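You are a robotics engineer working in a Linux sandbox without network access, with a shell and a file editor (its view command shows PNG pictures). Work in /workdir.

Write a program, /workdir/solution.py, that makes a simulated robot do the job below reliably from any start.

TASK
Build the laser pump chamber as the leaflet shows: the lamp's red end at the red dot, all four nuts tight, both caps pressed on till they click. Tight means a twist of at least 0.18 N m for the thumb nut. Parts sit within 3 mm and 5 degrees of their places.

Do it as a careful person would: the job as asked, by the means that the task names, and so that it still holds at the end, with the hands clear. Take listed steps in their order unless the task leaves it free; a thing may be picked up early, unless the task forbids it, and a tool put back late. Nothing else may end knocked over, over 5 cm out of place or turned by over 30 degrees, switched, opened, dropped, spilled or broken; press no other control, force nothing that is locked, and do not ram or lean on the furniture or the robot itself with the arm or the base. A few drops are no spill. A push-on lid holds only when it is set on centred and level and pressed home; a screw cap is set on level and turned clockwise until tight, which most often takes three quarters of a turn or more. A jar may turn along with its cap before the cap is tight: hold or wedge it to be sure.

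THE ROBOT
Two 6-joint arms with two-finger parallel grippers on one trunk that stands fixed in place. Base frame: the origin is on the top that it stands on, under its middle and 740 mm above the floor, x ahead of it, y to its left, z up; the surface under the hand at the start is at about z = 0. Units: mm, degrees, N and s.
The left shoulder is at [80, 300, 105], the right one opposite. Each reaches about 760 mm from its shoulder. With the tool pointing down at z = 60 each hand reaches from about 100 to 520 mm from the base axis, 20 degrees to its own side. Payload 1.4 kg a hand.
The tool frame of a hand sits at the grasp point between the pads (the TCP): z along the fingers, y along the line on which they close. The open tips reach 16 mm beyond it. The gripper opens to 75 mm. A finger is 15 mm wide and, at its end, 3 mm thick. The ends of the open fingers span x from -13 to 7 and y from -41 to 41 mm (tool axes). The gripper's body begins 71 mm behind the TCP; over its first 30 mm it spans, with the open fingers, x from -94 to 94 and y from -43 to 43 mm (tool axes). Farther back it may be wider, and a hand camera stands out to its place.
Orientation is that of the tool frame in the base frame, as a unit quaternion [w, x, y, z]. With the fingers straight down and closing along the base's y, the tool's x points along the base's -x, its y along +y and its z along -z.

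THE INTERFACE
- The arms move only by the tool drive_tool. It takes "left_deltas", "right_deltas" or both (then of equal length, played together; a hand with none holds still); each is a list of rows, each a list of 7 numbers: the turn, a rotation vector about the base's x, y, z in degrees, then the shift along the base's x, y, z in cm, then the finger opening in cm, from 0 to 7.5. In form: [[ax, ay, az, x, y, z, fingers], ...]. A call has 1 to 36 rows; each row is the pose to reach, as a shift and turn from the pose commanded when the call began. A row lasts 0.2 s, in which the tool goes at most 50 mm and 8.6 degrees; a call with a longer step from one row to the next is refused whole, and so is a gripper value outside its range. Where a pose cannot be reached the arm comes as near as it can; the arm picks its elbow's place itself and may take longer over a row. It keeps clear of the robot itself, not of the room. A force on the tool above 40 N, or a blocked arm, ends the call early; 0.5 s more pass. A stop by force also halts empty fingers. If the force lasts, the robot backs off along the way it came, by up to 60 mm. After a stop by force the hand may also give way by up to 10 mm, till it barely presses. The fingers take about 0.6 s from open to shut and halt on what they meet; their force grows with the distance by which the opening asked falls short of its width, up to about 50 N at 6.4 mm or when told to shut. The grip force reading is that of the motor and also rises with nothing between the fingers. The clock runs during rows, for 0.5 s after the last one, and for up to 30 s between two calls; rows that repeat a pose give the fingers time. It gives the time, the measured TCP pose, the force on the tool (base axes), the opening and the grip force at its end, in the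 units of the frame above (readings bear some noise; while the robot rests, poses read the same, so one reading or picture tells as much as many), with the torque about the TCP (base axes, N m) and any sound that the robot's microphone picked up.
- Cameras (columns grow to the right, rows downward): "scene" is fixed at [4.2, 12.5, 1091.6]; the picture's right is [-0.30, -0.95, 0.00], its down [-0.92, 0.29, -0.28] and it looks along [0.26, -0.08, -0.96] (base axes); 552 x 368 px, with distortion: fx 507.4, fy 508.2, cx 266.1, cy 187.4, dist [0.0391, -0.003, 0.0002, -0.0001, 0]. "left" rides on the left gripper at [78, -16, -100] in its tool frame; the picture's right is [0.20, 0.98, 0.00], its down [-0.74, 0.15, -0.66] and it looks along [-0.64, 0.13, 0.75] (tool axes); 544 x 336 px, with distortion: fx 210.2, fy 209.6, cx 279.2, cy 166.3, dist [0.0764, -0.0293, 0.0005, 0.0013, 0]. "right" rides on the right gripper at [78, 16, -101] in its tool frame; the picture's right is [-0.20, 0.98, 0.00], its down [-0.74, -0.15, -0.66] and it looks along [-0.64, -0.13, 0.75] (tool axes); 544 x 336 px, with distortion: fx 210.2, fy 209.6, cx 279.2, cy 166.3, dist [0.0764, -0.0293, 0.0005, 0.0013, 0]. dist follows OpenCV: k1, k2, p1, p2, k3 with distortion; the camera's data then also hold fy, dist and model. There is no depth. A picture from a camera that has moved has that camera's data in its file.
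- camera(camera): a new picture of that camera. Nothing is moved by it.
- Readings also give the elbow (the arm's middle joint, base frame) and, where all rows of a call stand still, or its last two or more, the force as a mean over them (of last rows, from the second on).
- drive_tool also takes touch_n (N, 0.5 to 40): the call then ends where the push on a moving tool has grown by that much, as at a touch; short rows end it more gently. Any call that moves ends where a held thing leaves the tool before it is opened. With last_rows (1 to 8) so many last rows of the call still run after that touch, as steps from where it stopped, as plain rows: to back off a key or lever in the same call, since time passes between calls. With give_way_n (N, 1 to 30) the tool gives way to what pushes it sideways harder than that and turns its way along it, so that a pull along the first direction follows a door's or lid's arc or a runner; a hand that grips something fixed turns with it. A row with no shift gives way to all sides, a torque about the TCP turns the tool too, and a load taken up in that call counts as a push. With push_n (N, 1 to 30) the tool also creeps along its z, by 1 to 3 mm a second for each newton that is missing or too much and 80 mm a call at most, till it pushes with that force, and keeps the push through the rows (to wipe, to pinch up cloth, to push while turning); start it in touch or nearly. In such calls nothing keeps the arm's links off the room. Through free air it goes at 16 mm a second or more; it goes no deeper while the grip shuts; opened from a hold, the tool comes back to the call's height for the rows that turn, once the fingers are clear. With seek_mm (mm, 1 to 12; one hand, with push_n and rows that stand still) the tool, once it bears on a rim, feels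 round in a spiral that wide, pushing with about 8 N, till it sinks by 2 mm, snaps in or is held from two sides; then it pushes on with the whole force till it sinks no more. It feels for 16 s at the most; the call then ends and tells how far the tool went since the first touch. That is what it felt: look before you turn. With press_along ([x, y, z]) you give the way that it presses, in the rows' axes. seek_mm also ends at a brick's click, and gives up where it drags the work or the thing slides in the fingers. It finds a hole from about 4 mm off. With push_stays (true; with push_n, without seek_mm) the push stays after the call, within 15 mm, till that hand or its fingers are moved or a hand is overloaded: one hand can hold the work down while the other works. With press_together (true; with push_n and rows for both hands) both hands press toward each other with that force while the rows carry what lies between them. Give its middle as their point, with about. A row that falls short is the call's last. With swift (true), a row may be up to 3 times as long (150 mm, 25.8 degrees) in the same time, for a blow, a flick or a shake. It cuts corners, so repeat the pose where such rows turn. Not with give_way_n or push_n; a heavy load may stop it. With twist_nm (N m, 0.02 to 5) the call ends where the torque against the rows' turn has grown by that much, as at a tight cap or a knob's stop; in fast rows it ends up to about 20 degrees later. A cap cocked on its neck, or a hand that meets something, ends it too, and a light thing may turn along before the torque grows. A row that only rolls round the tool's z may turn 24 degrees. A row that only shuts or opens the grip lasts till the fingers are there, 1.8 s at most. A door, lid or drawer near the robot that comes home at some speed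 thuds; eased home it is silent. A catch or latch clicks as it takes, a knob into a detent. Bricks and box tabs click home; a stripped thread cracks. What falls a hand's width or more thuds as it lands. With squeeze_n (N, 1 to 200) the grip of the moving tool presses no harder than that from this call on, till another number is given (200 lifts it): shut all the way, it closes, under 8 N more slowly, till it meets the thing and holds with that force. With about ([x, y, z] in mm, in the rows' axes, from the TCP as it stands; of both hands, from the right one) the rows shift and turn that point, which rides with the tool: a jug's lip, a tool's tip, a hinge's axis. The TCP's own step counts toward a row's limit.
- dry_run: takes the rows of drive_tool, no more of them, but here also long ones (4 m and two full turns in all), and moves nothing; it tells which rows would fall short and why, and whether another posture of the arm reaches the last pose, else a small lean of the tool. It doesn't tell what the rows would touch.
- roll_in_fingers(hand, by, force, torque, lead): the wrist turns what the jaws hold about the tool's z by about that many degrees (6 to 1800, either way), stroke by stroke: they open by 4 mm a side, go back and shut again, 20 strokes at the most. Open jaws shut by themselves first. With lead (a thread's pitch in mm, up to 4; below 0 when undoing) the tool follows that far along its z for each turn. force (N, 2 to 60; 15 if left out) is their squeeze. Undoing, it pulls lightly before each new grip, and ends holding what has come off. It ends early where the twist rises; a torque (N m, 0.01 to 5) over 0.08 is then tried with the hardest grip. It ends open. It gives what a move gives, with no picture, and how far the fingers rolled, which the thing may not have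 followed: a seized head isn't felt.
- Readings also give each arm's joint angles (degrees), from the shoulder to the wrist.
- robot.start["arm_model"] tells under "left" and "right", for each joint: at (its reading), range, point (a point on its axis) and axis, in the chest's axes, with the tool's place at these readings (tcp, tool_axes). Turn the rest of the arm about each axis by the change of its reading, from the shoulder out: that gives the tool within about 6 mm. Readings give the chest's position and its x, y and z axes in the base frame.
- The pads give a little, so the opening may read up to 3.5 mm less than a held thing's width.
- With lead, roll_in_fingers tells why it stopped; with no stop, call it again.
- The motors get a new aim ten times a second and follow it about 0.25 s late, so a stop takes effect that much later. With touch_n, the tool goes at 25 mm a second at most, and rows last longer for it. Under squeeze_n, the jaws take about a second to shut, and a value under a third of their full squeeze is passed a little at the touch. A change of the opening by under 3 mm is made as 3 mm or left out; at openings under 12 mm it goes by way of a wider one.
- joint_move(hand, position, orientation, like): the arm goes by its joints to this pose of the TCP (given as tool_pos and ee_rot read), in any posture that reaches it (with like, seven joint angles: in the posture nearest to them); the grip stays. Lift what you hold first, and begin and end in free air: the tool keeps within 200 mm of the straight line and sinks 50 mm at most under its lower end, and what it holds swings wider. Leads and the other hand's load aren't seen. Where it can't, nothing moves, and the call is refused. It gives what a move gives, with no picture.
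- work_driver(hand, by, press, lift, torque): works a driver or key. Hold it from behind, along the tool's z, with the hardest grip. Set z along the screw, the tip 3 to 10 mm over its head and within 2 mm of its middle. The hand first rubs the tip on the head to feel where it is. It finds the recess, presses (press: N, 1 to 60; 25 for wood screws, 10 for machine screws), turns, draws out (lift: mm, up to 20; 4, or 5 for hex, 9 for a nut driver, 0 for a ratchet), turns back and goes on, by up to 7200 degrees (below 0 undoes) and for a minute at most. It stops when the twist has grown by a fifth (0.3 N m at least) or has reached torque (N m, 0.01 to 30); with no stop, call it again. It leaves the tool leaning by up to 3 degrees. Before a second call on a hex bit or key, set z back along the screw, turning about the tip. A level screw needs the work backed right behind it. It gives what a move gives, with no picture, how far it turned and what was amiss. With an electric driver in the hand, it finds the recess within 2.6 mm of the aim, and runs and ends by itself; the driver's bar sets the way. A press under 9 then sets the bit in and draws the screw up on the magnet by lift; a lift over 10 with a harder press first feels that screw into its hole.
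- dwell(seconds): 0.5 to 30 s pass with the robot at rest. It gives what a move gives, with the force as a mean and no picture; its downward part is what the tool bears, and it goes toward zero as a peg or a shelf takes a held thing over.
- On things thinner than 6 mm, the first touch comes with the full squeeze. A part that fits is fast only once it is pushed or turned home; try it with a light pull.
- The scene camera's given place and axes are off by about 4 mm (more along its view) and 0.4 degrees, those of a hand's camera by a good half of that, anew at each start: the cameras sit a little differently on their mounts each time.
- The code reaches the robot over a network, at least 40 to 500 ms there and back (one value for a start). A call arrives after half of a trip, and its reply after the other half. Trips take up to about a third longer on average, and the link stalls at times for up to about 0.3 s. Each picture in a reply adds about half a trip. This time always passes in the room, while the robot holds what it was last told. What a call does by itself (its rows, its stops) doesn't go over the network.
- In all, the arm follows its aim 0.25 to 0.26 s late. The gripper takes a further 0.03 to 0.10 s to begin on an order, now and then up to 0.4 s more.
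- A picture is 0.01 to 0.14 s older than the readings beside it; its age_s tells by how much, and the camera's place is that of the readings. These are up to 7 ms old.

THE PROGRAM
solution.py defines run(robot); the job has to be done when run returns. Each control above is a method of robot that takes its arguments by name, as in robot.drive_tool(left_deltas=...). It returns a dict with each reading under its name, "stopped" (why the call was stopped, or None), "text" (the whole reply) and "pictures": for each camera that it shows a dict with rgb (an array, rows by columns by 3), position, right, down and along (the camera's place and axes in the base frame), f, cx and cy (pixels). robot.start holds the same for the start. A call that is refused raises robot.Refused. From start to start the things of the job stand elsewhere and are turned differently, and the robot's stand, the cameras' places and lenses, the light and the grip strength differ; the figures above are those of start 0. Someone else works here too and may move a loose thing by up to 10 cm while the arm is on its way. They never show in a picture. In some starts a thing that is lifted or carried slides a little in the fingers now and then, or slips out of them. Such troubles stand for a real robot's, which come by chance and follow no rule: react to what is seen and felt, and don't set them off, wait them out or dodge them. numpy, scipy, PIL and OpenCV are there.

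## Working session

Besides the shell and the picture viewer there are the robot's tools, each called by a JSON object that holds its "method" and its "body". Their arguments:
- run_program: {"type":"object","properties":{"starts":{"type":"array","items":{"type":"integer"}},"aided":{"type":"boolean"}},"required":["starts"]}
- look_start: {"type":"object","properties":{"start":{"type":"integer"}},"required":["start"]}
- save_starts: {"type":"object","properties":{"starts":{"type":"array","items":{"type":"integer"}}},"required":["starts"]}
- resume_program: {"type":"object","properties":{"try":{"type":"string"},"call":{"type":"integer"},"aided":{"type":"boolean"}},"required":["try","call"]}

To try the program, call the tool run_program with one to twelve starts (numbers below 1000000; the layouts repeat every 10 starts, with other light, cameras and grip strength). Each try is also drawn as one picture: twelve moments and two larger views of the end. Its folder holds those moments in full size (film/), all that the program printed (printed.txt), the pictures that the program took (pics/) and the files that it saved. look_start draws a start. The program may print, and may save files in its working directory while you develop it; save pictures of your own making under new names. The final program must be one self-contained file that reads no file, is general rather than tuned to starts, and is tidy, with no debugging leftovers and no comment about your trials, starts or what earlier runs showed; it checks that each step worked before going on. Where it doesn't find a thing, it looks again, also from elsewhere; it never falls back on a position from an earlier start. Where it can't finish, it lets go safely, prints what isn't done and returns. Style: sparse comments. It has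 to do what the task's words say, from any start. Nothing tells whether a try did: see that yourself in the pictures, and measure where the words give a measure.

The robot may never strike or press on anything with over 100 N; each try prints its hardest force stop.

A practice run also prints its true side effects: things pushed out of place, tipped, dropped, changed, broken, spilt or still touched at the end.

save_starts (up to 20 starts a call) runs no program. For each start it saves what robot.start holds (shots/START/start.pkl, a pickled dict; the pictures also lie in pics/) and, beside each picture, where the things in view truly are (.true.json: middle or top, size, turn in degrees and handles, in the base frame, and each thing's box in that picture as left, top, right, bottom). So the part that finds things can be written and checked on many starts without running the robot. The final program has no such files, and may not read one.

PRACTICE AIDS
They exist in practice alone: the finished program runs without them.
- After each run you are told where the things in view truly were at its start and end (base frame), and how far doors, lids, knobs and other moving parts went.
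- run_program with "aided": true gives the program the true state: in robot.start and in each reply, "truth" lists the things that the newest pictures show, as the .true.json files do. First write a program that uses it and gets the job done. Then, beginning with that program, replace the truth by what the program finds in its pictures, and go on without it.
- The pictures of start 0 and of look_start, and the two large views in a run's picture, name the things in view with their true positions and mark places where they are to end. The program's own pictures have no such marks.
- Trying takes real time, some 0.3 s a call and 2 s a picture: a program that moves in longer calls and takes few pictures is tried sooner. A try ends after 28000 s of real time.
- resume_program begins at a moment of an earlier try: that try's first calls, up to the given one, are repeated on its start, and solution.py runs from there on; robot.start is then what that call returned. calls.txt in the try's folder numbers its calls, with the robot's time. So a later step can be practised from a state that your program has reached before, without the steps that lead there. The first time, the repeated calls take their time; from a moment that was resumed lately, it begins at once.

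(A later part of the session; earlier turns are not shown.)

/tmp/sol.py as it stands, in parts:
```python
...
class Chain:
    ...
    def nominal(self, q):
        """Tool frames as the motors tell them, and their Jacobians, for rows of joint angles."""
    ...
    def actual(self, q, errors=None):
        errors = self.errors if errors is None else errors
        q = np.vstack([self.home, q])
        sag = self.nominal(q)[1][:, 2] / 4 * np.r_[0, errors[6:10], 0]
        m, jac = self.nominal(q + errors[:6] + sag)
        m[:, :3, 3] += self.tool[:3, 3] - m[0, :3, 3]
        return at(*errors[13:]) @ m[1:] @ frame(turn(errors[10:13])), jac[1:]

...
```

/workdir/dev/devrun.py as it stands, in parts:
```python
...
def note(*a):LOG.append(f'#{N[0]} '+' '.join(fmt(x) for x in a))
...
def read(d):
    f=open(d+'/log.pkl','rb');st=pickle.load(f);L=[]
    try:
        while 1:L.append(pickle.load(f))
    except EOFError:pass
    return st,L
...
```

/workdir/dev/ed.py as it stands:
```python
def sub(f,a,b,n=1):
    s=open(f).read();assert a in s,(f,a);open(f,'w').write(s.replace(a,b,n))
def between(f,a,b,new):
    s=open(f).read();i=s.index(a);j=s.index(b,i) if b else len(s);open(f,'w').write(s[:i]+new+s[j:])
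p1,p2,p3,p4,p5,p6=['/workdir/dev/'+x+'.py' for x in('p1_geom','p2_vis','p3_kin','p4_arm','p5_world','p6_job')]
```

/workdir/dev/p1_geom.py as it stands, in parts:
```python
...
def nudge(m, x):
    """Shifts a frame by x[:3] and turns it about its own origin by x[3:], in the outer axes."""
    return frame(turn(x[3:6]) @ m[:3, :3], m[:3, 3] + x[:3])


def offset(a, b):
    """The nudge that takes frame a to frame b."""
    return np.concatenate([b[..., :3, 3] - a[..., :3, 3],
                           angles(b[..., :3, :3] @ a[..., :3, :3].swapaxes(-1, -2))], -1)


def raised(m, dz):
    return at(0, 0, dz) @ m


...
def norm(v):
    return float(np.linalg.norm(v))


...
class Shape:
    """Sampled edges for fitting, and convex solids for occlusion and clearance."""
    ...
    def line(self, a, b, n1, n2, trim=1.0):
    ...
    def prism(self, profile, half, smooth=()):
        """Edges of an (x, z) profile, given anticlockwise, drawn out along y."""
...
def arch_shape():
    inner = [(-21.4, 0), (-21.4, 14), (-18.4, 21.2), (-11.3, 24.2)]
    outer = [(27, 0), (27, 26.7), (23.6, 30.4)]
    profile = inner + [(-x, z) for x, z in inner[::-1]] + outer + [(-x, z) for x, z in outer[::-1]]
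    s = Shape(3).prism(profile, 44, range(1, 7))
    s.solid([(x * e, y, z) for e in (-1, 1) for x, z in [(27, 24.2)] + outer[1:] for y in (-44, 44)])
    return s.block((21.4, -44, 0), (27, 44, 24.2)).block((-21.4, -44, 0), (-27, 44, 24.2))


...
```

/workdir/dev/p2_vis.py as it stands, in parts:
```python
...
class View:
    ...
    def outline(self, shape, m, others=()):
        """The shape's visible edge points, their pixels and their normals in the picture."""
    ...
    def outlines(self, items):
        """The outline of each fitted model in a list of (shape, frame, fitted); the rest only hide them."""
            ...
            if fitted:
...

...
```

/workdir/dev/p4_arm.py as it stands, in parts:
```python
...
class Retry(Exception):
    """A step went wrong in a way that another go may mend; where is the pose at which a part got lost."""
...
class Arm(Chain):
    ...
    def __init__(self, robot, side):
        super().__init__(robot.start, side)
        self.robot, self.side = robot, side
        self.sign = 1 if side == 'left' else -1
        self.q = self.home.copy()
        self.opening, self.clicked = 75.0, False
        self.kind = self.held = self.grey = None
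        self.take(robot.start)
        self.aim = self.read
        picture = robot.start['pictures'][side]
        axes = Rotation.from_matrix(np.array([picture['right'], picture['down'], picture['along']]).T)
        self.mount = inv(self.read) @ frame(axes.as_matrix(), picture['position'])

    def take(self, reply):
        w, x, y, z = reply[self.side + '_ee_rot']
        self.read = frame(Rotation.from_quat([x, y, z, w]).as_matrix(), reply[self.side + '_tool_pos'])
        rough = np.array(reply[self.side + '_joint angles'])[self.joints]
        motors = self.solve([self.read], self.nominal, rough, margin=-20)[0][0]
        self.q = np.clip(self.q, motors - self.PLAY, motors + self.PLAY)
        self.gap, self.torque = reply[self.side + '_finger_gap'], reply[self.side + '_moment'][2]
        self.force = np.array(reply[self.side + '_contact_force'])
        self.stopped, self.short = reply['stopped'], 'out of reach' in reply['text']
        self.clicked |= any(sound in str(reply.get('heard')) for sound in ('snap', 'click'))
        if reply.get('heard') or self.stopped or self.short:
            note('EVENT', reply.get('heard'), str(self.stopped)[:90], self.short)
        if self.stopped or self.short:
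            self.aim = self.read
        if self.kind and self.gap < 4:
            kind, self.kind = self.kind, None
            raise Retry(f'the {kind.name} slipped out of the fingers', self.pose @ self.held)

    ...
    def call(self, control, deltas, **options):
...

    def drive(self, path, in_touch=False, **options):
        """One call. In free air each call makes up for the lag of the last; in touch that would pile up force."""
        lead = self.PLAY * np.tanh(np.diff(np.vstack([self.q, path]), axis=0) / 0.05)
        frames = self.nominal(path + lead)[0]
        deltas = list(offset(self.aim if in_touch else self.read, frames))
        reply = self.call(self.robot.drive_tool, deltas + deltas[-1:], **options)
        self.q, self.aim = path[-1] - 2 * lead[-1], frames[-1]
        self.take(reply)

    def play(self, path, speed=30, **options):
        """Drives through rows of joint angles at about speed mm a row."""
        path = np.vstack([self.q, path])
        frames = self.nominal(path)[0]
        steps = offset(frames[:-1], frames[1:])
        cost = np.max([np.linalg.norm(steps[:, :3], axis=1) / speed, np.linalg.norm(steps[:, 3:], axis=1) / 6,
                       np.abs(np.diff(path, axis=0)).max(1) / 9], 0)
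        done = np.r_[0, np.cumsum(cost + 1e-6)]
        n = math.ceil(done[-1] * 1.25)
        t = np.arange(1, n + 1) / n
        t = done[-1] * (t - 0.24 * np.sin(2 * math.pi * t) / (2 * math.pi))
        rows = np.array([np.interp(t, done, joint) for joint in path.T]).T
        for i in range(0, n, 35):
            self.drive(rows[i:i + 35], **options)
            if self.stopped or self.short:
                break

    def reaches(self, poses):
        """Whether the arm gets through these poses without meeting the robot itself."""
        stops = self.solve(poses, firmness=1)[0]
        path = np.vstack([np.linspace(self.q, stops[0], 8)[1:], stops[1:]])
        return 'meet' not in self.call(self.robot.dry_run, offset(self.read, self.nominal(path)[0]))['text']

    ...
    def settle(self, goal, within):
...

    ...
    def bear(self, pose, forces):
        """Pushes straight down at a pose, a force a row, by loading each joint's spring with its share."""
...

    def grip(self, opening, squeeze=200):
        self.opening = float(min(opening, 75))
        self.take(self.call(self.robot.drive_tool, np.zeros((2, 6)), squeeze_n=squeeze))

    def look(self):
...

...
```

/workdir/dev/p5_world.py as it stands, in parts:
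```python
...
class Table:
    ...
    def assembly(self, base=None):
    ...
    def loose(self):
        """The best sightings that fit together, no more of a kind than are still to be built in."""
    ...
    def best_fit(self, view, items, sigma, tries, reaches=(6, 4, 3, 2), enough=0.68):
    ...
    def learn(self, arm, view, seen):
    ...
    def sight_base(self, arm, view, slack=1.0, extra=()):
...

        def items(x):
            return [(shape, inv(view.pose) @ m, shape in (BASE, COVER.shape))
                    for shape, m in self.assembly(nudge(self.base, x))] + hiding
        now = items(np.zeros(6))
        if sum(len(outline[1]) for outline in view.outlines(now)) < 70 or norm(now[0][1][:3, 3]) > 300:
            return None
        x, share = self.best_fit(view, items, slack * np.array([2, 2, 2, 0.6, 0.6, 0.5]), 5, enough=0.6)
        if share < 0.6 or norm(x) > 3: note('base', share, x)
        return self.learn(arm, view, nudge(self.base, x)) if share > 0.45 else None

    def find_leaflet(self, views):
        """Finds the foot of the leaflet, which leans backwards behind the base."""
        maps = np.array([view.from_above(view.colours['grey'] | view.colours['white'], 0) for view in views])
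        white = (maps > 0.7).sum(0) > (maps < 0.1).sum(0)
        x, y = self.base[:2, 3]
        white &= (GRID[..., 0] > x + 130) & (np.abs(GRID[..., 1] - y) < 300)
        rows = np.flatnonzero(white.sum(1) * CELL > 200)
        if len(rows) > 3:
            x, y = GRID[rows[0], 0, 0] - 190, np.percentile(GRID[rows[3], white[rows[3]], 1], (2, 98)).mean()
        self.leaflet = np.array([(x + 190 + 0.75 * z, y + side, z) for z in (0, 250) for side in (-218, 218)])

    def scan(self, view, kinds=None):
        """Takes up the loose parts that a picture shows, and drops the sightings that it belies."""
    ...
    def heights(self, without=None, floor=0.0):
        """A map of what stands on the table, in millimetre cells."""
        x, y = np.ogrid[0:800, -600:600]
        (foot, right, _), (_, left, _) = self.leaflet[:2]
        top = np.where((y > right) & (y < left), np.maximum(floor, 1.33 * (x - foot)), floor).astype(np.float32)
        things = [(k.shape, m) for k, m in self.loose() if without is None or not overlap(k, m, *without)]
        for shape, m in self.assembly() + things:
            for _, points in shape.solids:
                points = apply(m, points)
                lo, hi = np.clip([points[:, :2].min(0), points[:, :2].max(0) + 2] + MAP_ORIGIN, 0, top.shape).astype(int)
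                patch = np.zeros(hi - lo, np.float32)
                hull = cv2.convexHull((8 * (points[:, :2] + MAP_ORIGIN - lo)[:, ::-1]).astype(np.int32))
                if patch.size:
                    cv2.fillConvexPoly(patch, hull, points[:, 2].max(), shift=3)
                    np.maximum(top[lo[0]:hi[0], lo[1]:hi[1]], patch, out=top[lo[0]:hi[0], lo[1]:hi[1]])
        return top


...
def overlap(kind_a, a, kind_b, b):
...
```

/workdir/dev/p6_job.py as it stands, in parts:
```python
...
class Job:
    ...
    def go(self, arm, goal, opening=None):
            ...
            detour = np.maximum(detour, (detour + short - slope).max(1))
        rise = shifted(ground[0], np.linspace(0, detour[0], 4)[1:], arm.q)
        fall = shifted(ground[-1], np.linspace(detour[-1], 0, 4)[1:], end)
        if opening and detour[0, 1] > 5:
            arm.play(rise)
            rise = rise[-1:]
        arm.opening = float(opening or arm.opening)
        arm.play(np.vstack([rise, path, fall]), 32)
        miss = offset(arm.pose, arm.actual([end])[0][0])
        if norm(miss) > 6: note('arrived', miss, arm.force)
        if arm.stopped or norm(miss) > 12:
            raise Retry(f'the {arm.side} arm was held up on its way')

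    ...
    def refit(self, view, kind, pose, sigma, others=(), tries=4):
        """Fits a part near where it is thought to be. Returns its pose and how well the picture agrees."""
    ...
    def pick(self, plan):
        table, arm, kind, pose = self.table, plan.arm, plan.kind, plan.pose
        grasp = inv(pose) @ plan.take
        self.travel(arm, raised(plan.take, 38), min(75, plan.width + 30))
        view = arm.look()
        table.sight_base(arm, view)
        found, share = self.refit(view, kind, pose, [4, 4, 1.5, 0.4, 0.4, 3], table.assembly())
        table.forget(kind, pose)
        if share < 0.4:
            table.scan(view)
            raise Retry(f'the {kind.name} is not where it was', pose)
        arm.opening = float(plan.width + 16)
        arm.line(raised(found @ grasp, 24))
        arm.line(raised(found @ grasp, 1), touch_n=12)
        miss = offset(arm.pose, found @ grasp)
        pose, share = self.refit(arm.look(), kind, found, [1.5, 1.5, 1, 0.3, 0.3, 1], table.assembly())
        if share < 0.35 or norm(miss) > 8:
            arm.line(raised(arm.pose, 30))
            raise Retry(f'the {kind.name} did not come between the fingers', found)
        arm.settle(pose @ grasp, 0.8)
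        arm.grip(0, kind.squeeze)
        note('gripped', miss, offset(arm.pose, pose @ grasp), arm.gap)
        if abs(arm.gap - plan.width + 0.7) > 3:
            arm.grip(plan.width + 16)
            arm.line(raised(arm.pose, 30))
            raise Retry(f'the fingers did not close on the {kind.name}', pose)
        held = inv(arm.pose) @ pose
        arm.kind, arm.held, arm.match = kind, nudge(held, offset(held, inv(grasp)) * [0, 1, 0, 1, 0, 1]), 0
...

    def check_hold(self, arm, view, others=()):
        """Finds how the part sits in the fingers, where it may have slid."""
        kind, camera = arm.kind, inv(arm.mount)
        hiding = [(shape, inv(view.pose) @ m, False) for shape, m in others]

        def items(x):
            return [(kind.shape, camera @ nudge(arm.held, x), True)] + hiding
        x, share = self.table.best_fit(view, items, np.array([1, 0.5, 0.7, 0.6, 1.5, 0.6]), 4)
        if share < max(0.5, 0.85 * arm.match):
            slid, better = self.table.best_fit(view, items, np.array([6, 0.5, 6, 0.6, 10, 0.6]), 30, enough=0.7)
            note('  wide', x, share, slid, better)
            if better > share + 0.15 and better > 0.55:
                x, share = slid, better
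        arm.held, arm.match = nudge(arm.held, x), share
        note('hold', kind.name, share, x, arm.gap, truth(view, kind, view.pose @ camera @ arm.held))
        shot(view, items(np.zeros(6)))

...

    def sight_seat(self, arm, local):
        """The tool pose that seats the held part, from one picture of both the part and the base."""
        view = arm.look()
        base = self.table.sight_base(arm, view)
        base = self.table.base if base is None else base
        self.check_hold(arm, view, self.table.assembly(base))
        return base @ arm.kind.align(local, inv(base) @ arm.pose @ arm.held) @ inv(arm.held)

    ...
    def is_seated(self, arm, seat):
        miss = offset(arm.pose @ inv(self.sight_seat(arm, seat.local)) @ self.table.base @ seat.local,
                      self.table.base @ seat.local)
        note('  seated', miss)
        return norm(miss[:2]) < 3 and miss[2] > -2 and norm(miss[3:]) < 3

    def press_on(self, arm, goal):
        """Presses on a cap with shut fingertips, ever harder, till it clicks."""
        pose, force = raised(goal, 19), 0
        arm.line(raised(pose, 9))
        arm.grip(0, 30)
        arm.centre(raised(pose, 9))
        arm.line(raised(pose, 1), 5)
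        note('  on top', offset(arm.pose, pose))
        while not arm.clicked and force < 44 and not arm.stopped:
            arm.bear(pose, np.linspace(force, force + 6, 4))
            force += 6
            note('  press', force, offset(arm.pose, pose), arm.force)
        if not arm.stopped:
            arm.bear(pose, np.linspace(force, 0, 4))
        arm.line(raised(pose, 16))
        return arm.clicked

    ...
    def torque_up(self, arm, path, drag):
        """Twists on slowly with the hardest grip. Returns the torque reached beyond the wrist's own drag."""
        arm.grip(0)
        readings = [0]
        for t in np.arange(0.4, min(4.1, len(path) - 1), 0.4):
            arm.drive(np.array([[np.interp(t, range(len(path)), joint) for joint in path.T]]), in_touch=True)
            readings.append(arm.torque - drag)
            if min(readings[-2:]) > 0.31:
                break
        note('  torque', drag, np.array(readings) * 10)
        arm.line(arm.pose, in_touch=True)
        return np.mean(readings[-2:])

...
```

```bash
cd /workdir && cat dev/devrun.py; ls runs | tail -30; cat dev/x4.py
```

```text
"""dev wrapper: loads the pieces, logs every call for offline replay"""
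import sys,glob,pickle,time,os,traceback,numpy as np,cv2
sys.path.insert(0,'/workdir/dev');sys.path.insert(0,'/workdir')
import types
MOD=sys.modules['job']=types.ModuleType('job');G=MOD.__dict__;N=[0];N0=[0];SAVE=[None]
np.set_printoptions(suppress=True,linewidth=220,precision=2)
def fmt(a):
    if isinstance(a,(float,np.floating)):return f'{a:.2f}'
    if isinstance(a,np.ndarray):return '['+' '.join(f'{x:.1f}' for x in a.ravel())+']'
    if isinstance(a,tuple):return '('+' '.join(fmt(x) for x in a)+')'
    return str(a)
LOG=[]
def note(*a):LOG.append(f'#{N[0]} '+' '.join(fmt(x) for x in a))
def draw(v,items,sc=2):
    im=cv2.resize(v.image.clip(0,255).astype(np.uint8),None,fx=sc,fy=sc,interpolation=cv2.INTER_CUBIC)
    for i,(sh,m,f) in enumerate(items):
        if f:
            p,px,n=v.outline(sh,m,[o[:2] for o in items[:i]+items[i+1:]])
            if len(p)==0:continue
            e,w=v.snap(px,n,2)
            for a,ee,ww in zip(px,e,w):
                c=(0,255,0) if ww>.4 and abs(ee)<.6 else (255,0,0) if ww>.4 else (0,120,255)
                cv2.circle(im,tuple(int(t) for t in ((a+.5)*sc-.5).round()),1,c,-1)
    return im[::-1,::-1,::-1]
SHOT=[None]
def shot(v,items):
    if SHOT[0]:cv2.imwrite(f'{SHOT[0]}/{N[0]:04d}_{len(LOG)}.jpg',draw(v,items))
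class P(pickle.Pickler):
    def persistent_id(s,o):
        if isinstance(o,G['Kind']):return o.name
        if isinstance(o,(Rec,Replay)):return 'robot'
def checkpoint(job):
    note('CHECKPOINT')
    if SAVE[0]:P(open(f'{SAVE[0]}/state_{N[0]}.pkl','wb')).dump(job)
def restore(path,robot):
    kinds={k.name:k for k in list(G.values())+list(G['CAPS'].values()) if isinstance(k,G['Kind'])};kinds['robot']=robot
    u=type('U',(pickle.Unpickler,),{'persistent_load':lambda s,n:kinds[n]})(open(path,'rb'))
    N[0]=N0[0]=int(path.split('_')[-1][:-4]);job=u.load()
    if 'patch' in G:G['patch'](job)
    return job
def go(robot,state):
    if state:restore(state,robot).work()
    else:G['run'](robot)
LAST=[None]
NAMES={'saddle':'saddle','clamp':'clamp','flat reflector':'flat','arched reflector':'arched','laser rod':'laser rod','lamp':'lamp','cover':'cover','thumb nut':'thumb nut','blue cap':'blue port','orange cap':'orange port'}
def truth(view,kind,pose):
    T=[t for t in (LAST[0] or []) if NAMES[kind.name] in t['name']]
    if not T:return ''
    p=(view.pose@[0,0,110,1])[:3] if pose is None else (pose@np.r_[(kind.points.min(0)+kind.points.max(0))/2,1])[:3]
    t=min(T,key=lambda t:np.linalg.norm(t['centre']-p))
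    return 'T'+(fmt(np.array(t['centre'])) if pose is None else 'err'+fmt(p-t['centre']))+f"y{t['yaw']:.0f}t{t['tilt']}"
G.update(truth=truth,checkpoint=checkpoint,note=note,shot=shot,print=lambda *a:(note('PRINT',*a),print(*a)))
def load(extra=None):
    for f in sorted(glob.glob('/workdir/dev/p[0-9]_*.py'))+([extra] if extra else []):exec(compile(open(f).read(),f,'exec'),G)
class Rec:
    def __init__(s,r):
        s.r=r;s.start=r.start;s.Refused=r.Refused;s.f=open('log.pkl','wb');pickle.dump(dict(r.start),s.f)
    def __getattr__(s,name):
        def call(**k):
            N[0]+=1
            try:o=getattr(s.r,name)(**k)
            except s.Refused as e:pickle.dump((name,k,str(e)),s.f);note('REFUSED',e);raise
            pickle.dump((name,k,dict(o)),s.f);s.f.flush();LAST[0]=o.get('truth');open('notes.txt','w').write('\n'.join(LOG)+'\n');return o
        return call
def read(d):
    f=open(d+'/log.pkl','rb');st=pickle.load(f);L=[]
    try:
        while 1:L.append(pickle.load(f))
    except EOFError:pass
    return st,L
class End(BaseException):pass
class Replay:
    class Refused(Exception):pass
    def __init__(s,d,upto=1e9):s.start,s.L=read(d);s.upto=upto
    def __getattr__(s,name):
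        def call(**k):
            i=N[0]-N0[0]
            if i>=len(s.L) or N[0]>=s.upto or s.L[i][0]!=name:raise End()
            o=s.L[i][2];N[0]+=1
            if isinstance(o,str):raise s.Refused(o)
            LAST[0]=o.get('truth')
            return o
        return call
def main(robot,extra=None,state=None):
    load(extra);t=time.process_time();SAVE[0]='.'
    if state:state=glob.glob('/workdir/runs/%s*/state_%d.pkl'%state)[0];open('from.txt','w').write(state)
    try:go(Rec(robot),state)
    except Exception:note(traceback.format_exc());print(traceback.format_exc()[-600:])
    finally:note('cpu',time.process_time()-t);open('notes.txt','w').write('\n'.join(LOG)+'\n')
if __name__=='__main__':
    load();os.system('rm -rf /tmp/shots;mkdir -p /tmp/shots');SHOT[0]='/tmp/shots'
    d=sys.argv[1];state=open(d+'/from.txt').read() if os.path.exists(d+'/from.txt') else None
    R=Replay(d,int(sys.argv[2]) if len(sys.argv)>2 else 1e9)
    if len(sys.argv)>3:
        n0=int(state.split('_')[-1][:-4]) if state else 0
        c=[n for n in sorted(int(f.split('_')[-1][:-4]) for f in glob.glob(d+'/state_*.pkl')) if n<int(sys.argv[3])]
        if c:state=f'{d}/state_{c[-1]}.pkl';R.L=R.L[c[-1]-n0:]
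    try:go(R,state)
    except End:pass
    finally:open('/tmp/notes.txt','w').write('\n'.join(LOG)+'\n')
010_start0
010_start18
011_start18
012_start0
013_start0
013_start18
013_start2
014_start0
014_start18
015_start0
016_start18
017_start18
018_start0
018_start18
019_start0
019_start18
019_start2
020_start20
020_start21
020_start23
021_start31
021_start32
021_start34
021_start35
021_start36
021_start37
021_start38
021_start39
021_start40
021_start43
def work(self):
    table=self.table;arm=self.arms[0];seat=table.seats[9]
    nut=table.base@seat.local
    grasp=at(0,0,3)@tool_pose(0,0,.5,0,5)@at(0,0,-16)
    T=lambda a:nut@at(0,0,2,a)@grasp
    self.travel(arm,raised(T(74),25),40)
    arm.line(T(74))
    for sq,tw in ((30,.2),(30,.25),(200,.25),(200,.3),(200,.4),(200,None)):
        arm.grip(36);arm.line(T(74));arm.grip(0,squeeze_n=sq)
        note('grip',sq,tw,arm.reply['right_grip_force'],arm.reply['right_moment'])
        if tw:
            arm.drive(arm.near([T(74-2*i) for i in range(1,30)]),twist_nm=tw)
            note('  turned',offset(arm.pose,T(74)),arm.reply['right_moment'],arm.force,arm.stopped,[l for l in arm.text.split('\n') if 'sound' in l])
        else:
            for i in range(1,10):
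                arm.drive(arm.near([T(74-3*i)]*2),in_touch=True)
                note('  turned',3*i,offset(arm.pose,T(74)),arm.reply['right_moment'],arm.force,arm.stopped,[l for l in arm.text.split('\n') if 'sound' in l])
        arm.look()
    arm.grip(40);arm.line(raised(arm.pose,25))
    for seat in self.table.seats[13:]:
        if seat.found is None:checkpoint(self);self.install(seat)
    checkpoint(self)
Job.work=work
```

```bash
cd /workdir && cp -r dev dev_bak5 && grep -h -A1 "wide" runs/02[01]*/notes.txt | grep -v "^--" | paste - - | cut -c1-230 | awk '{print}' | head -70
```

```text
#238   wide [-0.6 -0.1 -0.1 0.0 -0.0 -0.1] 0.49 [2.2 0.2 -3.7 0.1 2.3 -0.1] 0.52	#238 hold clamp 0.49 [-0.6 -0.1 -0.1 0.0 -0.0 -0.1] 17.10 Terr[-0.6 2.1 0.6]y-86t0
#109   wide [-0.5 0.6 0.8 0.8 -0.4 0.4] 0.47 [-0.7 -0.0 3.3 0.1 1.6 -0.4] 0.48	#109 hold flat reflector 0.47 [-0.5 0.6 0.8 0.8 -0.4 0.4] 53.80 Terr[0.9 -1.6 -1.3]y-90t1
#190   wide [0.4 0.5 0.2 0.2 0.0 0.7] 0.41 [0.6 0.5 0.0 0.2 -0.3 0.6] 0.40	#190 hold clamp 0.41 [0.4 0.5 0.2 0.2 0.0 0.7] 17.00 Terr[-0.4 1.0 -2.7]y-84t0
#106   wide [0.0 -0.1 -0.4 -0.2 -0.1 -0.2] 0.49 [-0.6 0.3 2.6 -0.2 4.0 -0.4] 0.47	#106 hold flat reflector 0.49 [0.0 -0.1 -0.4 -0.2 -0.1 -0.2] 53.70 Terr[0.3 -1.4 -0.6]y-90t1
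#119   wide [-0.2 -0.0 -0.2 -0.0 0.4 -0.2] 0.41 [-4.8 -0.0 1.7 0.0 -0.7 0.0] 0.54	#119 hold laser rod 0.41 [-0.2 -0.0 -0.2 -0.0 0.4 -0.2] 9.30 Terr[0.3 3.7 -1.3]y-108t5
#122   wide [0.1 -0.3 0.1 0.1 -0.5 0.4] 0.43 [-4.2 -0.0 3.2 0.0 0.9 0.3] 0.61	#122 hold laser rod 0.61 [-4.2 -0.0 3.2 0.0 0.9 0.3] 9.30 Terr[0.7 -0.1 -2.0]y-90t7
#218   wide [0.4 0.4 -0.5 0.1 0.1 -0.6] 0.48 [-1.1 1.1 -5.2 0.4 -3.0 -0.6] 0.70	#218 hold clamp 0.70 [-1.1 1.1 -5.2 0.4 -3.0 -0.6] 17.10 Terr[-0.4 0.7 4.9]y-90t0
#674   wide [-0.2 -0.0 -0.2 -0.0 -0.5 0.0] 0.59 [0.5 -0.0 -0.7 0.0 4.3 -0.0] 0.65	#674 hold blue cap 0.59 [-0.2 -0.0 -0.2 -0.0 -0.5 0.0] 16.80 Terr[0.4 0.8 0.5]y-144t1
#109   wide [-0.6 0.6 0.8 0.7 -0.9 0.3] 0.41 [1.5 0.5 3.1 -0.2 5.7 -0.7] 0.41	#109 hold flat reflector 0.41 [-0.6 0.6 0.8 0.7 -0.9 0.3] 53.80 Terr[2.3 0.1 -1.0]y-90t0
#125   wide [0.1 -0.4 -0.0 -0.0 0.2 0.4] 0.36 [-4.8 -0.5 -6.5 -0.0 -5.8 0.4] 0.63	#125 hold laser rod 0.63 [-4.8 -0.5 -6.5 -0.0 -5.8 0.4] 9.50 Terr[3.0 3.4 3.8]y-95t9
#105   wide [-0.4 0.2 -0.3 -0.1 0.4 -0.5] 0.42 [-2.1 0.6 2.7 0.2 0.0 1.0] 0.43	#105 hold flat reflector 0.42 [-0.4 0.2 -0.3 -0.1 0.4 -0.5] 53.80 Terr[0.1 -1.8 -1.0]y-90t1
#121   wide [-0.7 0.0 0.2 -0.0 -1.0 -0.0] 0.43 [-3.8 0.1 -4.6 0.0 -15.5 -0.3] 0.52	#121 hold laser rod 0.43 [-0.7 0.0 0.2 -0.0 -1.0 -0.0] 9.40 Terr[1.4 0.4 -1.0]y-115t5
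#107   wide [-1.1 0.1 0.1 0.1 0.5 -0.2] 0.47 [-1.0 0.2 2.1 0.0 3.4 -0.4] 0.39	#107 hold flat reflector 0.47 [-1.1 0.1 0.1 0.1 0.5 -0.2] 53.70 Terr[0.4 -1.9 -0.6]y-90t1
#418   wide [-0.5 -0.4 -0.8 -0.1 1.7 -0.4] 0.66 [0.5 0.1 -2.9 0.0 3.3 -0.0] 0.77	#418 hold clamp 0.66 [-0.5 -0.4 -0.8 -0.1 1.7 -0.4] 17.10 Terr[1.2 0.3 0.1]y-89t1
#542   wide [0.6 -0.2 -0.0 -0.0 -0.9 0.0] 0.71 [2.4 0.2 -2.3 0.2 -0.3 0.1] 0.69	#542 hold clamp 0.71 [0.6 -0.2 -0.0 -0.0 -0.9 0.0] 17.20 Terr[1.1 -0.5 -0.9]y-90t1
#973   wide [1.0 0.1 0.3 0.0 -0.6 -0.0] 0.12 [-3.2 -0.0 -4.1 -0.0 2.2 0.0] 0.77	#973 hold orange cap 0.77 [-3.2 -0.0 -4.1 -0.0 2.2 0.0] 16.80 Terr[1.0 2.9 -4.5]y-93t1
#216   wide [-0.3 -0.7 -0.2 -0.3 0.9 -0.6] 0.45 [2.7 0.5 -5.4 0.3 4.1 0.4] 0.57	#216 hold clamp 0.45 [-0.3 -0.7 -0.2 -0.3 0.9 -0.6] 17.20 Terr[0.1 -0.6 -2.1]y-85t1
#364   wide [0.0 -0.1 -0.6 0.0 0.2 0.0] 0.48 [0.4 0.1 -1.6 0.1 0.8 0.2] 0.50	#364 hold clamp 0.48 [0.0 -0.1 -0.6 0.0 0.2 0.0] 17.20 Terr[-0.6 -1.8 -2.6]y-71t1
#608   wide [0.5 -0.2 -0.1 -0.1 0.3 -0.3] 0.48 [0.9 -0.1 -1.0 -0.1 0.9 -0.0] 0.49	#608 hold clamp 0.48 [0.5 -0.2 -0.1 -0.1 0.3 -0.3] 17.20 Terr[-0.8 -2.8 -2.3]y-70t1
#82   wide [0.4 0.0 1.0 -0.2 -0.4 -0.1] 0.68 [0.0 0.1 1.4 -0.2 -0.7 -0.1] 0.69	#82 hold saddle 0.68 [0.4 0.0 1.0 -0.2 -0.4 -0.1] 17.80 Terr[5.6 0.3 -0.1]y-90t1
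#790   wide [-0.0 0.1 0.1 0.0 0.2 0.0] 0.63 [-0.4 0.1 0.8 0.1 0.8 0.0] 0.65	#790 hold orange cap 0.63 [-0.0 0.1 0.1 0.0 0.2 0.0] 16.90 Terr[1.6 0.3 -1.3]y142t0
#241   wide [0.4 0.1 -0.4 0.1 0.8 -0.2] 0.41 [1.7 0.5 -3.1 0.3 3.0 0.3] 0.51	#241 hold clamp 0.41 [0.4 0.1 -0.4 0.1 0.8 -0.2] 17.20 Terr[1.1 0.9 -1.0]y-83t0
```

```bash
cd /workdir && cat > /tmp/e1.py <<'EOF'
exec(open('/workdir/dev/ed.py').read())
# ---- arm
sub(p4,"self.opening, self.clicked = 75.0, False","self.opening, self.clicked, self.touching = 75.0, False, False")
sub(p4,"if self.kind and self.gap < 4:","if self.kind and (self.gap < 4 or 'left the tool' in str(self.stopped)):")
between(p4,"    def drive(self","    def play(",'''    def drive(self, path, in_touch=False, **options):
        """In free air each drive makes up for the lag of the last; in touch that would pile up force."""
        lead = self.PLAY * np.tanh(np.diff(np.vstack([self.q, path]), axis=0) / 0.05)
        frames = [self.aim if in_touch or self.touching else self.read]
        for goal in self.nominal(path + lead)[0]:
            start, step = frames[-1], offset(frames[-1], goal)
            n = 1 + int(max(norm(step[:3]) / 45, norm(step[3:]) / 8.3))
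            frames += [nudge(start, step * (i + 1) / n) for i in range(n)]
        self.touching = in_touch
        for i in range(1, len(frames), 35):
            deltas = list(offset(frames[i - 1], np.array(frames[i:i + 35])))
            reply = self.call(self.robot.drive_tool, deltas + deltas[-1:], **options)
            self.q, self.aim = path[-1] - 2 * lead[-1], frames[-1]
            self.take(reply)
            if self.stopped or self.short:
                break

''')
between(p4,"        rows = np.array([np.interp(t, done, joint)","    def reaches(",'''        self.drive(np.array([np.interp(t, done, joint) for joint in path.T]).T, **options)

''')
sub(p4,'''    def grip(self, opening''','''    def relax(self):
        self.line(self.pose, in_touch=True)

    def grip(self, opening''')
# ---- shapes
sub(p1,"s = Shape(3).prism(profile, 44, range(1, 7))","s = Shape(3).prism(profile, 43.7, range(1, 7))")
# ---- world
between(p5,"        def items(x):\n            return [(shape, inv(view.pose) @ m, shape in","    def find_leaflet",'''        def items(x):
            return [(shape, inv(view.pose) @ (m @ at(x[6], x[7], 0, x[8]) if shape is COVER.shape else m),
                     shape in (BASE, COVER.shape)) for shape, m in self.assembly(nudge(self.base, x))] + hiding
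        now = items(np.zeros(9))
        if sum(len(outline[1]) for outline in view.outlines(now)) < 70 or norm(now[0][1][:3, 3]) > 300:
            return None
        sigma = np.r_[slack * np.array([2, 2, 2, 0.6, 0.6, 0.5]), 0.4, 0.4, 0.3]
        x, share = self.best_fit(view, items, sigma, 5, enough=0.6)
        if share < 0.6 or norm(x) > 3: note('base', share, x)
        return self.learn(arm, view, nudge(self.base, x)) if share > 0.45 else None

''')
sub(p5,'''        things = [(k.shape, m) for k, m in self.loose() if without is None or not overlap(k, m, *without)]
        for shape, m in self.assembly() + things:
''','''        for shape, m in self.assembly() + [(kind.shape, m) for kind, m in self.loose()]:
            if without and shape is without[0].shape and norm(offset(m, without[1])[:3]) < 5:
                continue
''')
# ---- job
sub(p6,'''        miss = offset(arm.pose, arm.actual([end])[0][0])
        if norm(miss) > 6: note('arrived', miss, arm.force)
        if arm.stopped or norm(miss) > 12:
''','''        goal = arm.actual([end])[0][0]
        if not arm.stopped and 5 < norm(offset(arm.pose, goal)) < 25:
            note('lagging', offset(arm.pose, goal), arm.force)
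            arm.play([end])
        if arm.stopped or norm(offset(arm.pose, goal)) > 12:
''')
between(p6,"        if share < 0.4:\n            table.scan(view)","        arm.settle(pose @ grasp",'''        if share < 0.3:
            table.scan(view)
            raise Retry(f'the {kind.name} is not where it was', pose)
        arm.opening = float(plan.width + 16)
        arm.line(raised(found @ grasp, 24))
        arm.line(raised(found @ grasp, 1), touch_n=12)
        miss = offset(arm.pose, found @ grasp)
        if norm(miss) > 8:
            arm.line(raised(arm.pose, 30))
            raise Retry(f'the {kind.name} did not come between the fingers', found)
        pose, share = self.refit(arm.look(), kind, found, [1.5, 1.5, 1, 0.3, 0.3, 1], table.assembly())
        pose = pose if share > 0.35 else found
''')
sub(p6,"def check_hold(self, arm, view, others=()):","def check_hold(self, arm, view, others=(), wide=True):")
sub(p6,"if share < max(0.5, 0.85 * arm.match):","if wide and share < max(0.45, 0.7 * arm.match):")
sub(p6,"np.array([6, 0.5, 6, 0.6, 10, 0.6]), 30","np.array([5, 0.5, 5, 0.6, 8, 0.6]), 30")
sub(p6,"if better > share + 0.15 and better > 0.55:","if better > max(0.55, 1.6 * share):")
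sub(p6,"def sight_seat(self, arm, local):","def sight_seat(self, arm, local, wide=True):")
sub(p6,"self.check_hold(arm, view, self.table.assembly(base))","self.check_hold(arm, view, self.table.assembly(base), wide)")
sub(p6,"inv(self.sight_seat(arm, seat.local))","inv(self.sight_seat(arm, seat.local, False))")
sub(p6,'''        if not arm.stopped:
            arm.bear(pose, np.linspace(force, 0, 4))
''','''        if not arm.stopped:
            arm.bear(pose, np.linspace(force, 0, 6))
''')
sub(p6,'''        arm.line(arm.pose, in_touch=True)
        return np.mean''','''        arm.relax()
        return np.mean''')
sub(p6,'''        arm.line(arm.pose, in_touch=True)
        arm.grip(arm.gap + 9)''','''        arm.relax()
        arm.grip(arm.gap + 9)''')
EOF
python3 /tmp/e1.py && grep -h "PLACED" runs/02[01]*/notes.txt | awk '{$1="";print}' | sort | cut -c1-140 | grep -i -E "nut|cap|arch" | head -90
```

```text
 PLACED arched reflector True 0.65 True [0.2 0.5 0.1 0.5 0.6 0.3] T[333.0 -49.0 46.0]y-90t0
 PLACED arched reflector True 0.65 True [0.3 0.7 0.2 0.7 0.9 0.1] T[334.0 -49.0 46.0]y-90t0
 PLACED arched reflector True 0.66 True [0.2 0.1 0.6 -0.1 0.4 -0.1] T[333.0 0.0 46.0]y-90t0
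 PLACED arched reflector True 0.68 True [0.2 0.5 0.3 0.5 0.2 0.1] T[333.0 -49.0 46.0]y-90t0
 PLACED arched reflector True 0.73 True [0.7 1.4 0.4 0.2 0.2 -0.1] T[334.0 2.0 46.0]y-90t0
 PLACED arched reflector True 0.77 True [0.5 0.1 0.6 -0.2 0.2 0.2] T[334.0 0.0 46.0]y-90t0
 PLACED arched reflector True 0.77 True [0.7 1.5 0.3 0.3 0.4 0.0] T[334.0 -48.0 46.0]y-90t0
 PLACED arched reflector True 0.78 True [0.0 -0.6 0.7 0.0 0.1 -0.3] T[333.0 -1.0 46.0]y-90t0
 PLACED arched reflector True 0.79 True [0.3 1.2 0.6 0.0 0.0 0.1] T[333.0 1.0 46.0]y-90t0
 PLACED arched reflector True 0.81 True [0.5 0.6 0.5 0.0 0.1 0.0] T[333.0 1.0 46.0]y-90t0
 PLACED arched reflector True 0.82 True [0.7 1.3 0.7 -0.1 0.1 0.3] T[334.0 1.0 46.0]y-90t0
 PLACED arched reflector True 0.84 True [-0.2 1.0 0.7 0.0 -0.2 -0.1] T[333.0 1.0 46.0]y-90t0
 PLACED blue cap True 0.50 True [-0.1 0.3 0.7 -0.0 0.6 -0.0] T[363.0 57.0 32.0]y-39t0
 PLACED blue cap True 0.51 True [-0.0 0.2 0.5 -0.1 0.3 -0.0] T[363.0 107.0 32.0]y-61t0
 PLACED blue cap True 0.51 True [-0.1 0.3 0.5 -0.1 0.3 0.0] T[363.0 107.0 32.0]y-62t0
 PLACED blue cap True 0.52 True [-0.2 0.0 0.6 -0.1 0.0 -0.0] T[363.0 57.0 32.0]y-106t0
 PLACED blue cap True 0.57 True [0.0 0.5 0.5 -0.3 0.6 -0.0] T[363.0 57.0 32.0]y-35t0
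 PLACED blue cap True 0.59 True [-0.2 0.0 0.7 0.1 0.2 -0.0] T[363.0 57.0 32.0]y-144t0
 PLACED blue cap True 0.61 True [-0.2 0.4 0.8 -0.0 0.4 0.0] T[363.0 107.0 32.0]y-69t0
 PLACED blue cap True 0.62 True [0.2 0.1 0.3 -0.2 0.7 0.0] T[363.0 107.0 32.0]y-74t0
 PLACED blue cap True 0.63 True [0.2 0.3 0.7 -0.8 0.2 0.0] T[363.0 107.0 32.0]y-25t0
 PLACED blue cap True 0.64 True [-0.1 0.4 1.0 -0.2 0.7 -0.0] T[363.0 107.0 32.0]y-73t0
 PLACED blue cap True 0.66 True [-0.0 -0.2 1.0 -0.0 0.6 -0.0] T[363.0 107.0 32.0]y-66t0
 PLACED far left thumb nut True 0.67 True [0.8 -0.6 -0.1 0.0 0.3 0.0] T[369.0 54.0 77.0]y-94t0
 PLACED far left thumb nut True 0.68 True [0.4 0.4 -0.3 -0.3 0.2 0.0] T[369.0 54.0 77.0]y-57t0
 PLACED far left thumb nut True 0.69 True [-0.5 0.4 0.5 -0.2 0.0 -0.0] T[369.0 54.0 77.0]y-40t0
 PLACED far left thumb nut True 0.73 True [0.3 0.7 -0.5 -0.3 0.1 0.0] T[369.0 54.0 77.0]y-53t0
 PLACED far left thumb nut True 0.73 True [0.6 0.5 0.4 -0.4 -0.0 -0.0] T[369.0 4.0 77.0]y-70t0
 PLACED far left thumb nut True 0.78 True [-0.3 0.5 0.2 -0.2 0.1 -0.0] T[369.0 54.0 77.0]y-29t0
 PLACED far left thumb nut True 0.78 True [0.2 0.0 0.2 -0.5 0.2 -0.0] T[369.0 54.0 77.0]y-30t0
 PLACED far left thumb nut True 0.79 True [0.7 0.5 -0.7 0.1 0.2 0.0] T[369.0 4.0 77.0]y-154t0
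 PLACED far left thumb nut True 0.80 True [0.8 0.1 -0.2 -0.3 0.0 0.0] T[369.0 4.0 77.0]y-84t0
 PLACED far left thumb nut True 0.80 True [0.8 0.4 0.1 -0.4 0.1 0.0] T[369.0 4.0 77.0]y-45t0
 PLACED far left thumb nut True 0.81 True [-0.1 0.6 0.1 -0.0 0.3 -0.0] T[369.0 54.0 77.0]y-25t0
 PLACED far right thumb nut True 0.70 True [0.6 -0.3 -0.1 0.0 -0.0 -0.0] T[369.0 -54.0 77.0]y-23t0
 PLACED far right thumb nut True 0.74 True [0.5 -0.1 0.4 -0.3 0.2 0.0] T[369.0 -104.0 77.0]y-77t0
 PLACED far right thumb nut True 0.74 True [0.6 0.2 -0.1 -0.1 0.2 0.0] T[369.0 -54.0 77.0]y-30t0
 PLACED far right thumb nut True 0.76 True [0.1 -0.0 0.8 -0.2 -0.4 -0.0] T[369.0 -54.0 77.0]y-18t0
 PLACED far right thumb nut True 0.80 True [0.3 0.0 1.0 -0.1 -0.1 0.0] T[369.0 -54.0 77.0]y-2t0
 PLACED far right thumb nut True 0.81 True [0.7 -0.1 0.1 -0.1 -0.2 -0.0] T[369.0 -54.0 77.0]y-62t0
 PLACED far right thumb nut True 0.81 True [0.7 -0.4 0.5 0.2 -0.1 -0.0] T[369.0 -104.0 77.0]y-100t0
 PLACED far right thumb nut True 0.82 True [0.3 -0.3 0.9 -0.0 -0.4 0.0] T[369.0 -54.0 77.0]y-18t0
 PLACED far right thumb nut True 0.82 True [0.6 -0.4 0.8 -0.1 -0.3 0.0] T[369.0 -54.0 77.0]y-62t0
 PLACED far right thumb nut True 0.82 True [0.7 0.0 0.2 -0.2 -0.1 0.0] T[369.0 -104.0 77.0]y-62t0
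 PLACED far right thumb nut True 0.85 True [0.6 -0.4 -0.1 0.1 0.2 0.0] T[369.0 -104.0 77.0]y-6t0
 PLACED near left thumb nut True 0.63 True [-0.0 0.4 0.8 -0.1 -0.0 0.0] T[297.0 4.0 77.0]y-67t0
 PLACED near left thumb nut True 0.66 True [-0.2 0.5 -0.1 -0.1 0.2 -0.0] T[297.0 54.0 77.0]y171t0
 PLACED near left thumb nut True 0.68 True [-0.3 0.5 0.8 -0.0 0.1 0.0] T[297.0 54.0 77.0]y155t0
 PLACED near left thumb nut True 0.74 True [-0.2 -0.1 1.1 0.1 0.3 0.0] T[297.0 54.0 77.0]y-137t0
 PLACED near left thumb nut True 0.78 True [-0.1 0.4 0.4 -0.0 0.4 0.0] T[297.0 54.0 77.0]y-28t0
 PLACED near left thumb nut True 0.78 True [-0.2 0.6 1.0 0.0 0.2 -0.0] T[297.0 54.0 77.0]y-12t0
 PLACED near left thumb nut True 0.79 True [-0.2 0.5 0.8 -0.0 -0.2 0.0] T[297.0 54.0 77.0]y-100t0
 PLACED near left thumb nut True 0.81 True [-0.1 0.6 0.6 0.1 0.1 -0.0] T[297.0 54.0 77.0]y-137t0
 PLACED near left thumb nut True 0.81 True [0.6 -0.2 0.6 0.3 -0.1 -0.0] T[297.0 4.0 77.0]y-17t0
 PLACED near left thumb nut True 0.82 True [0.6 0.4 0.5 -0.0 -0.0 -0.0] T[297.0 4.0 77.0]y13t0
 PLACED near left thumb nut True 0.85 True [0.6 -0.2 0.7 0.1 -0.1 -0.0] T[297.0 4.0 77.0]y1t0
 PLACED near right thumb nut True 0.65 True [0.6 0.1 0.2 0.1 0.1 -0.0] T[297.0 -54.0 77.0]y-85t0
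 PLACED near right thumb nut True 0.75 True [0.0 0.3 0.3 -0.4 0.1 0.0] T[297.0 -54.0 77.0]y-52t0
 PLACED near right thumb nut True 0.75 True [0.1 0.1 1.1 -0.3 -0.1 0.0] T[297.0 -54.0 77.0]y43t0
 PLACED near right thumb nut True 0.75 True [0.4 0.2 1.1 -0.4 0.6 -0.0] T[297.0 -104.0 77.0]y22t0
 PLACED near right thumb nut True 0.77 True [0.6 0.1 0.4 0.1 0.3 0.0] T[297.0 -104.0 77.0]y114t0
 PLACED near right thumb nut True 0.78 True [0.3 -0.1 1.7 -0.2 0.4 -0.0] T[297.0 -54.0 77.0]y-12t0
 PLACED near right thumb nut True 0.78 True [0.4 -0.2 1.4 -0.3 0.4 -0.0] T[297.0 -54.0 77.0]y19t0
 PLACED near right thumb nut True 0.78 True [0.4 0.5 0.3 -0.3 0.3 0.0] T[297.0 -104.0 77.0]y-95t0
 PLACED near right thumb nut True 0.79 True [0.0 0.0 1.1 -0.4 0.3 0.0] T[297.0 -54.0 77.0]y-68t0
 PLACED near right thumb nut True 0.80 True [0.5 -0.0 0.1 -0.0 -0.1 -0.0] T[297.0 -104.0 77.0]y9t0
 PLACED near right thumb nut True 0.81 True [0.1 0.2 0.4 -0.1 0.1 0.0] T[297.0 -54.0 77.0]y-55t0
 PLACED orange cap True 0.59 True [-0.2 0.3 1.0 -0.0 -0.2 0.0] T[363.0 -107.0 32.0]y-72t0
 PLACED orange cap True 0.59 True [0.4 -0.5 0.4 -0.0 -0.9 -0.0] T[363.0 -107.0 32.0]y141t0
 PLACED orange cap True 0.60 True [0.3 0.4 0.8 -0.1 -0.3 -0.0] T[363.0 -107.0 32.0]y-72t0
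 PLACED orange cap True 0.69 True [0.1 0.2 1.0 -0.5 -0.2 -0.0] T[363.0 -107.0 32.0]y-87t0
 PLACED orange cap True 0.70 True [0.3 0.1 1.0 -0.2 -0.2 -0.0] T[363.0 -157.0 32.0]y-109t0
 PLACED orange cap True 0.71 True [-0.0 -0.1 0.8 -0.3 0.1 0.0] T[363.0 -157.0 32.0]y-132t0
 PLACED orange cap True 0.71 True [-0.1 0.0 0.9 -0.2 0.2 -0.0] T[363.0 -107.0 32.0]y-53t0
 PLACED orange cap True 0.71 True [0.2 -0.0 0.9 -0.5 0.1 0.0] T[363.0 -157.0 32.0]y-126t0
 PLACED orange cap True 0.73 True [0.1 0.2 0.9 -0.1 -0.0 0.0] T[363.0 -107.0 32.0]y-67t0
 PLACED orange cap True 0.74 True [0.3 0.2 0.6 0.1 -0.1 -0.0] T[363.0 -107.0 32.0]y-63t0
```

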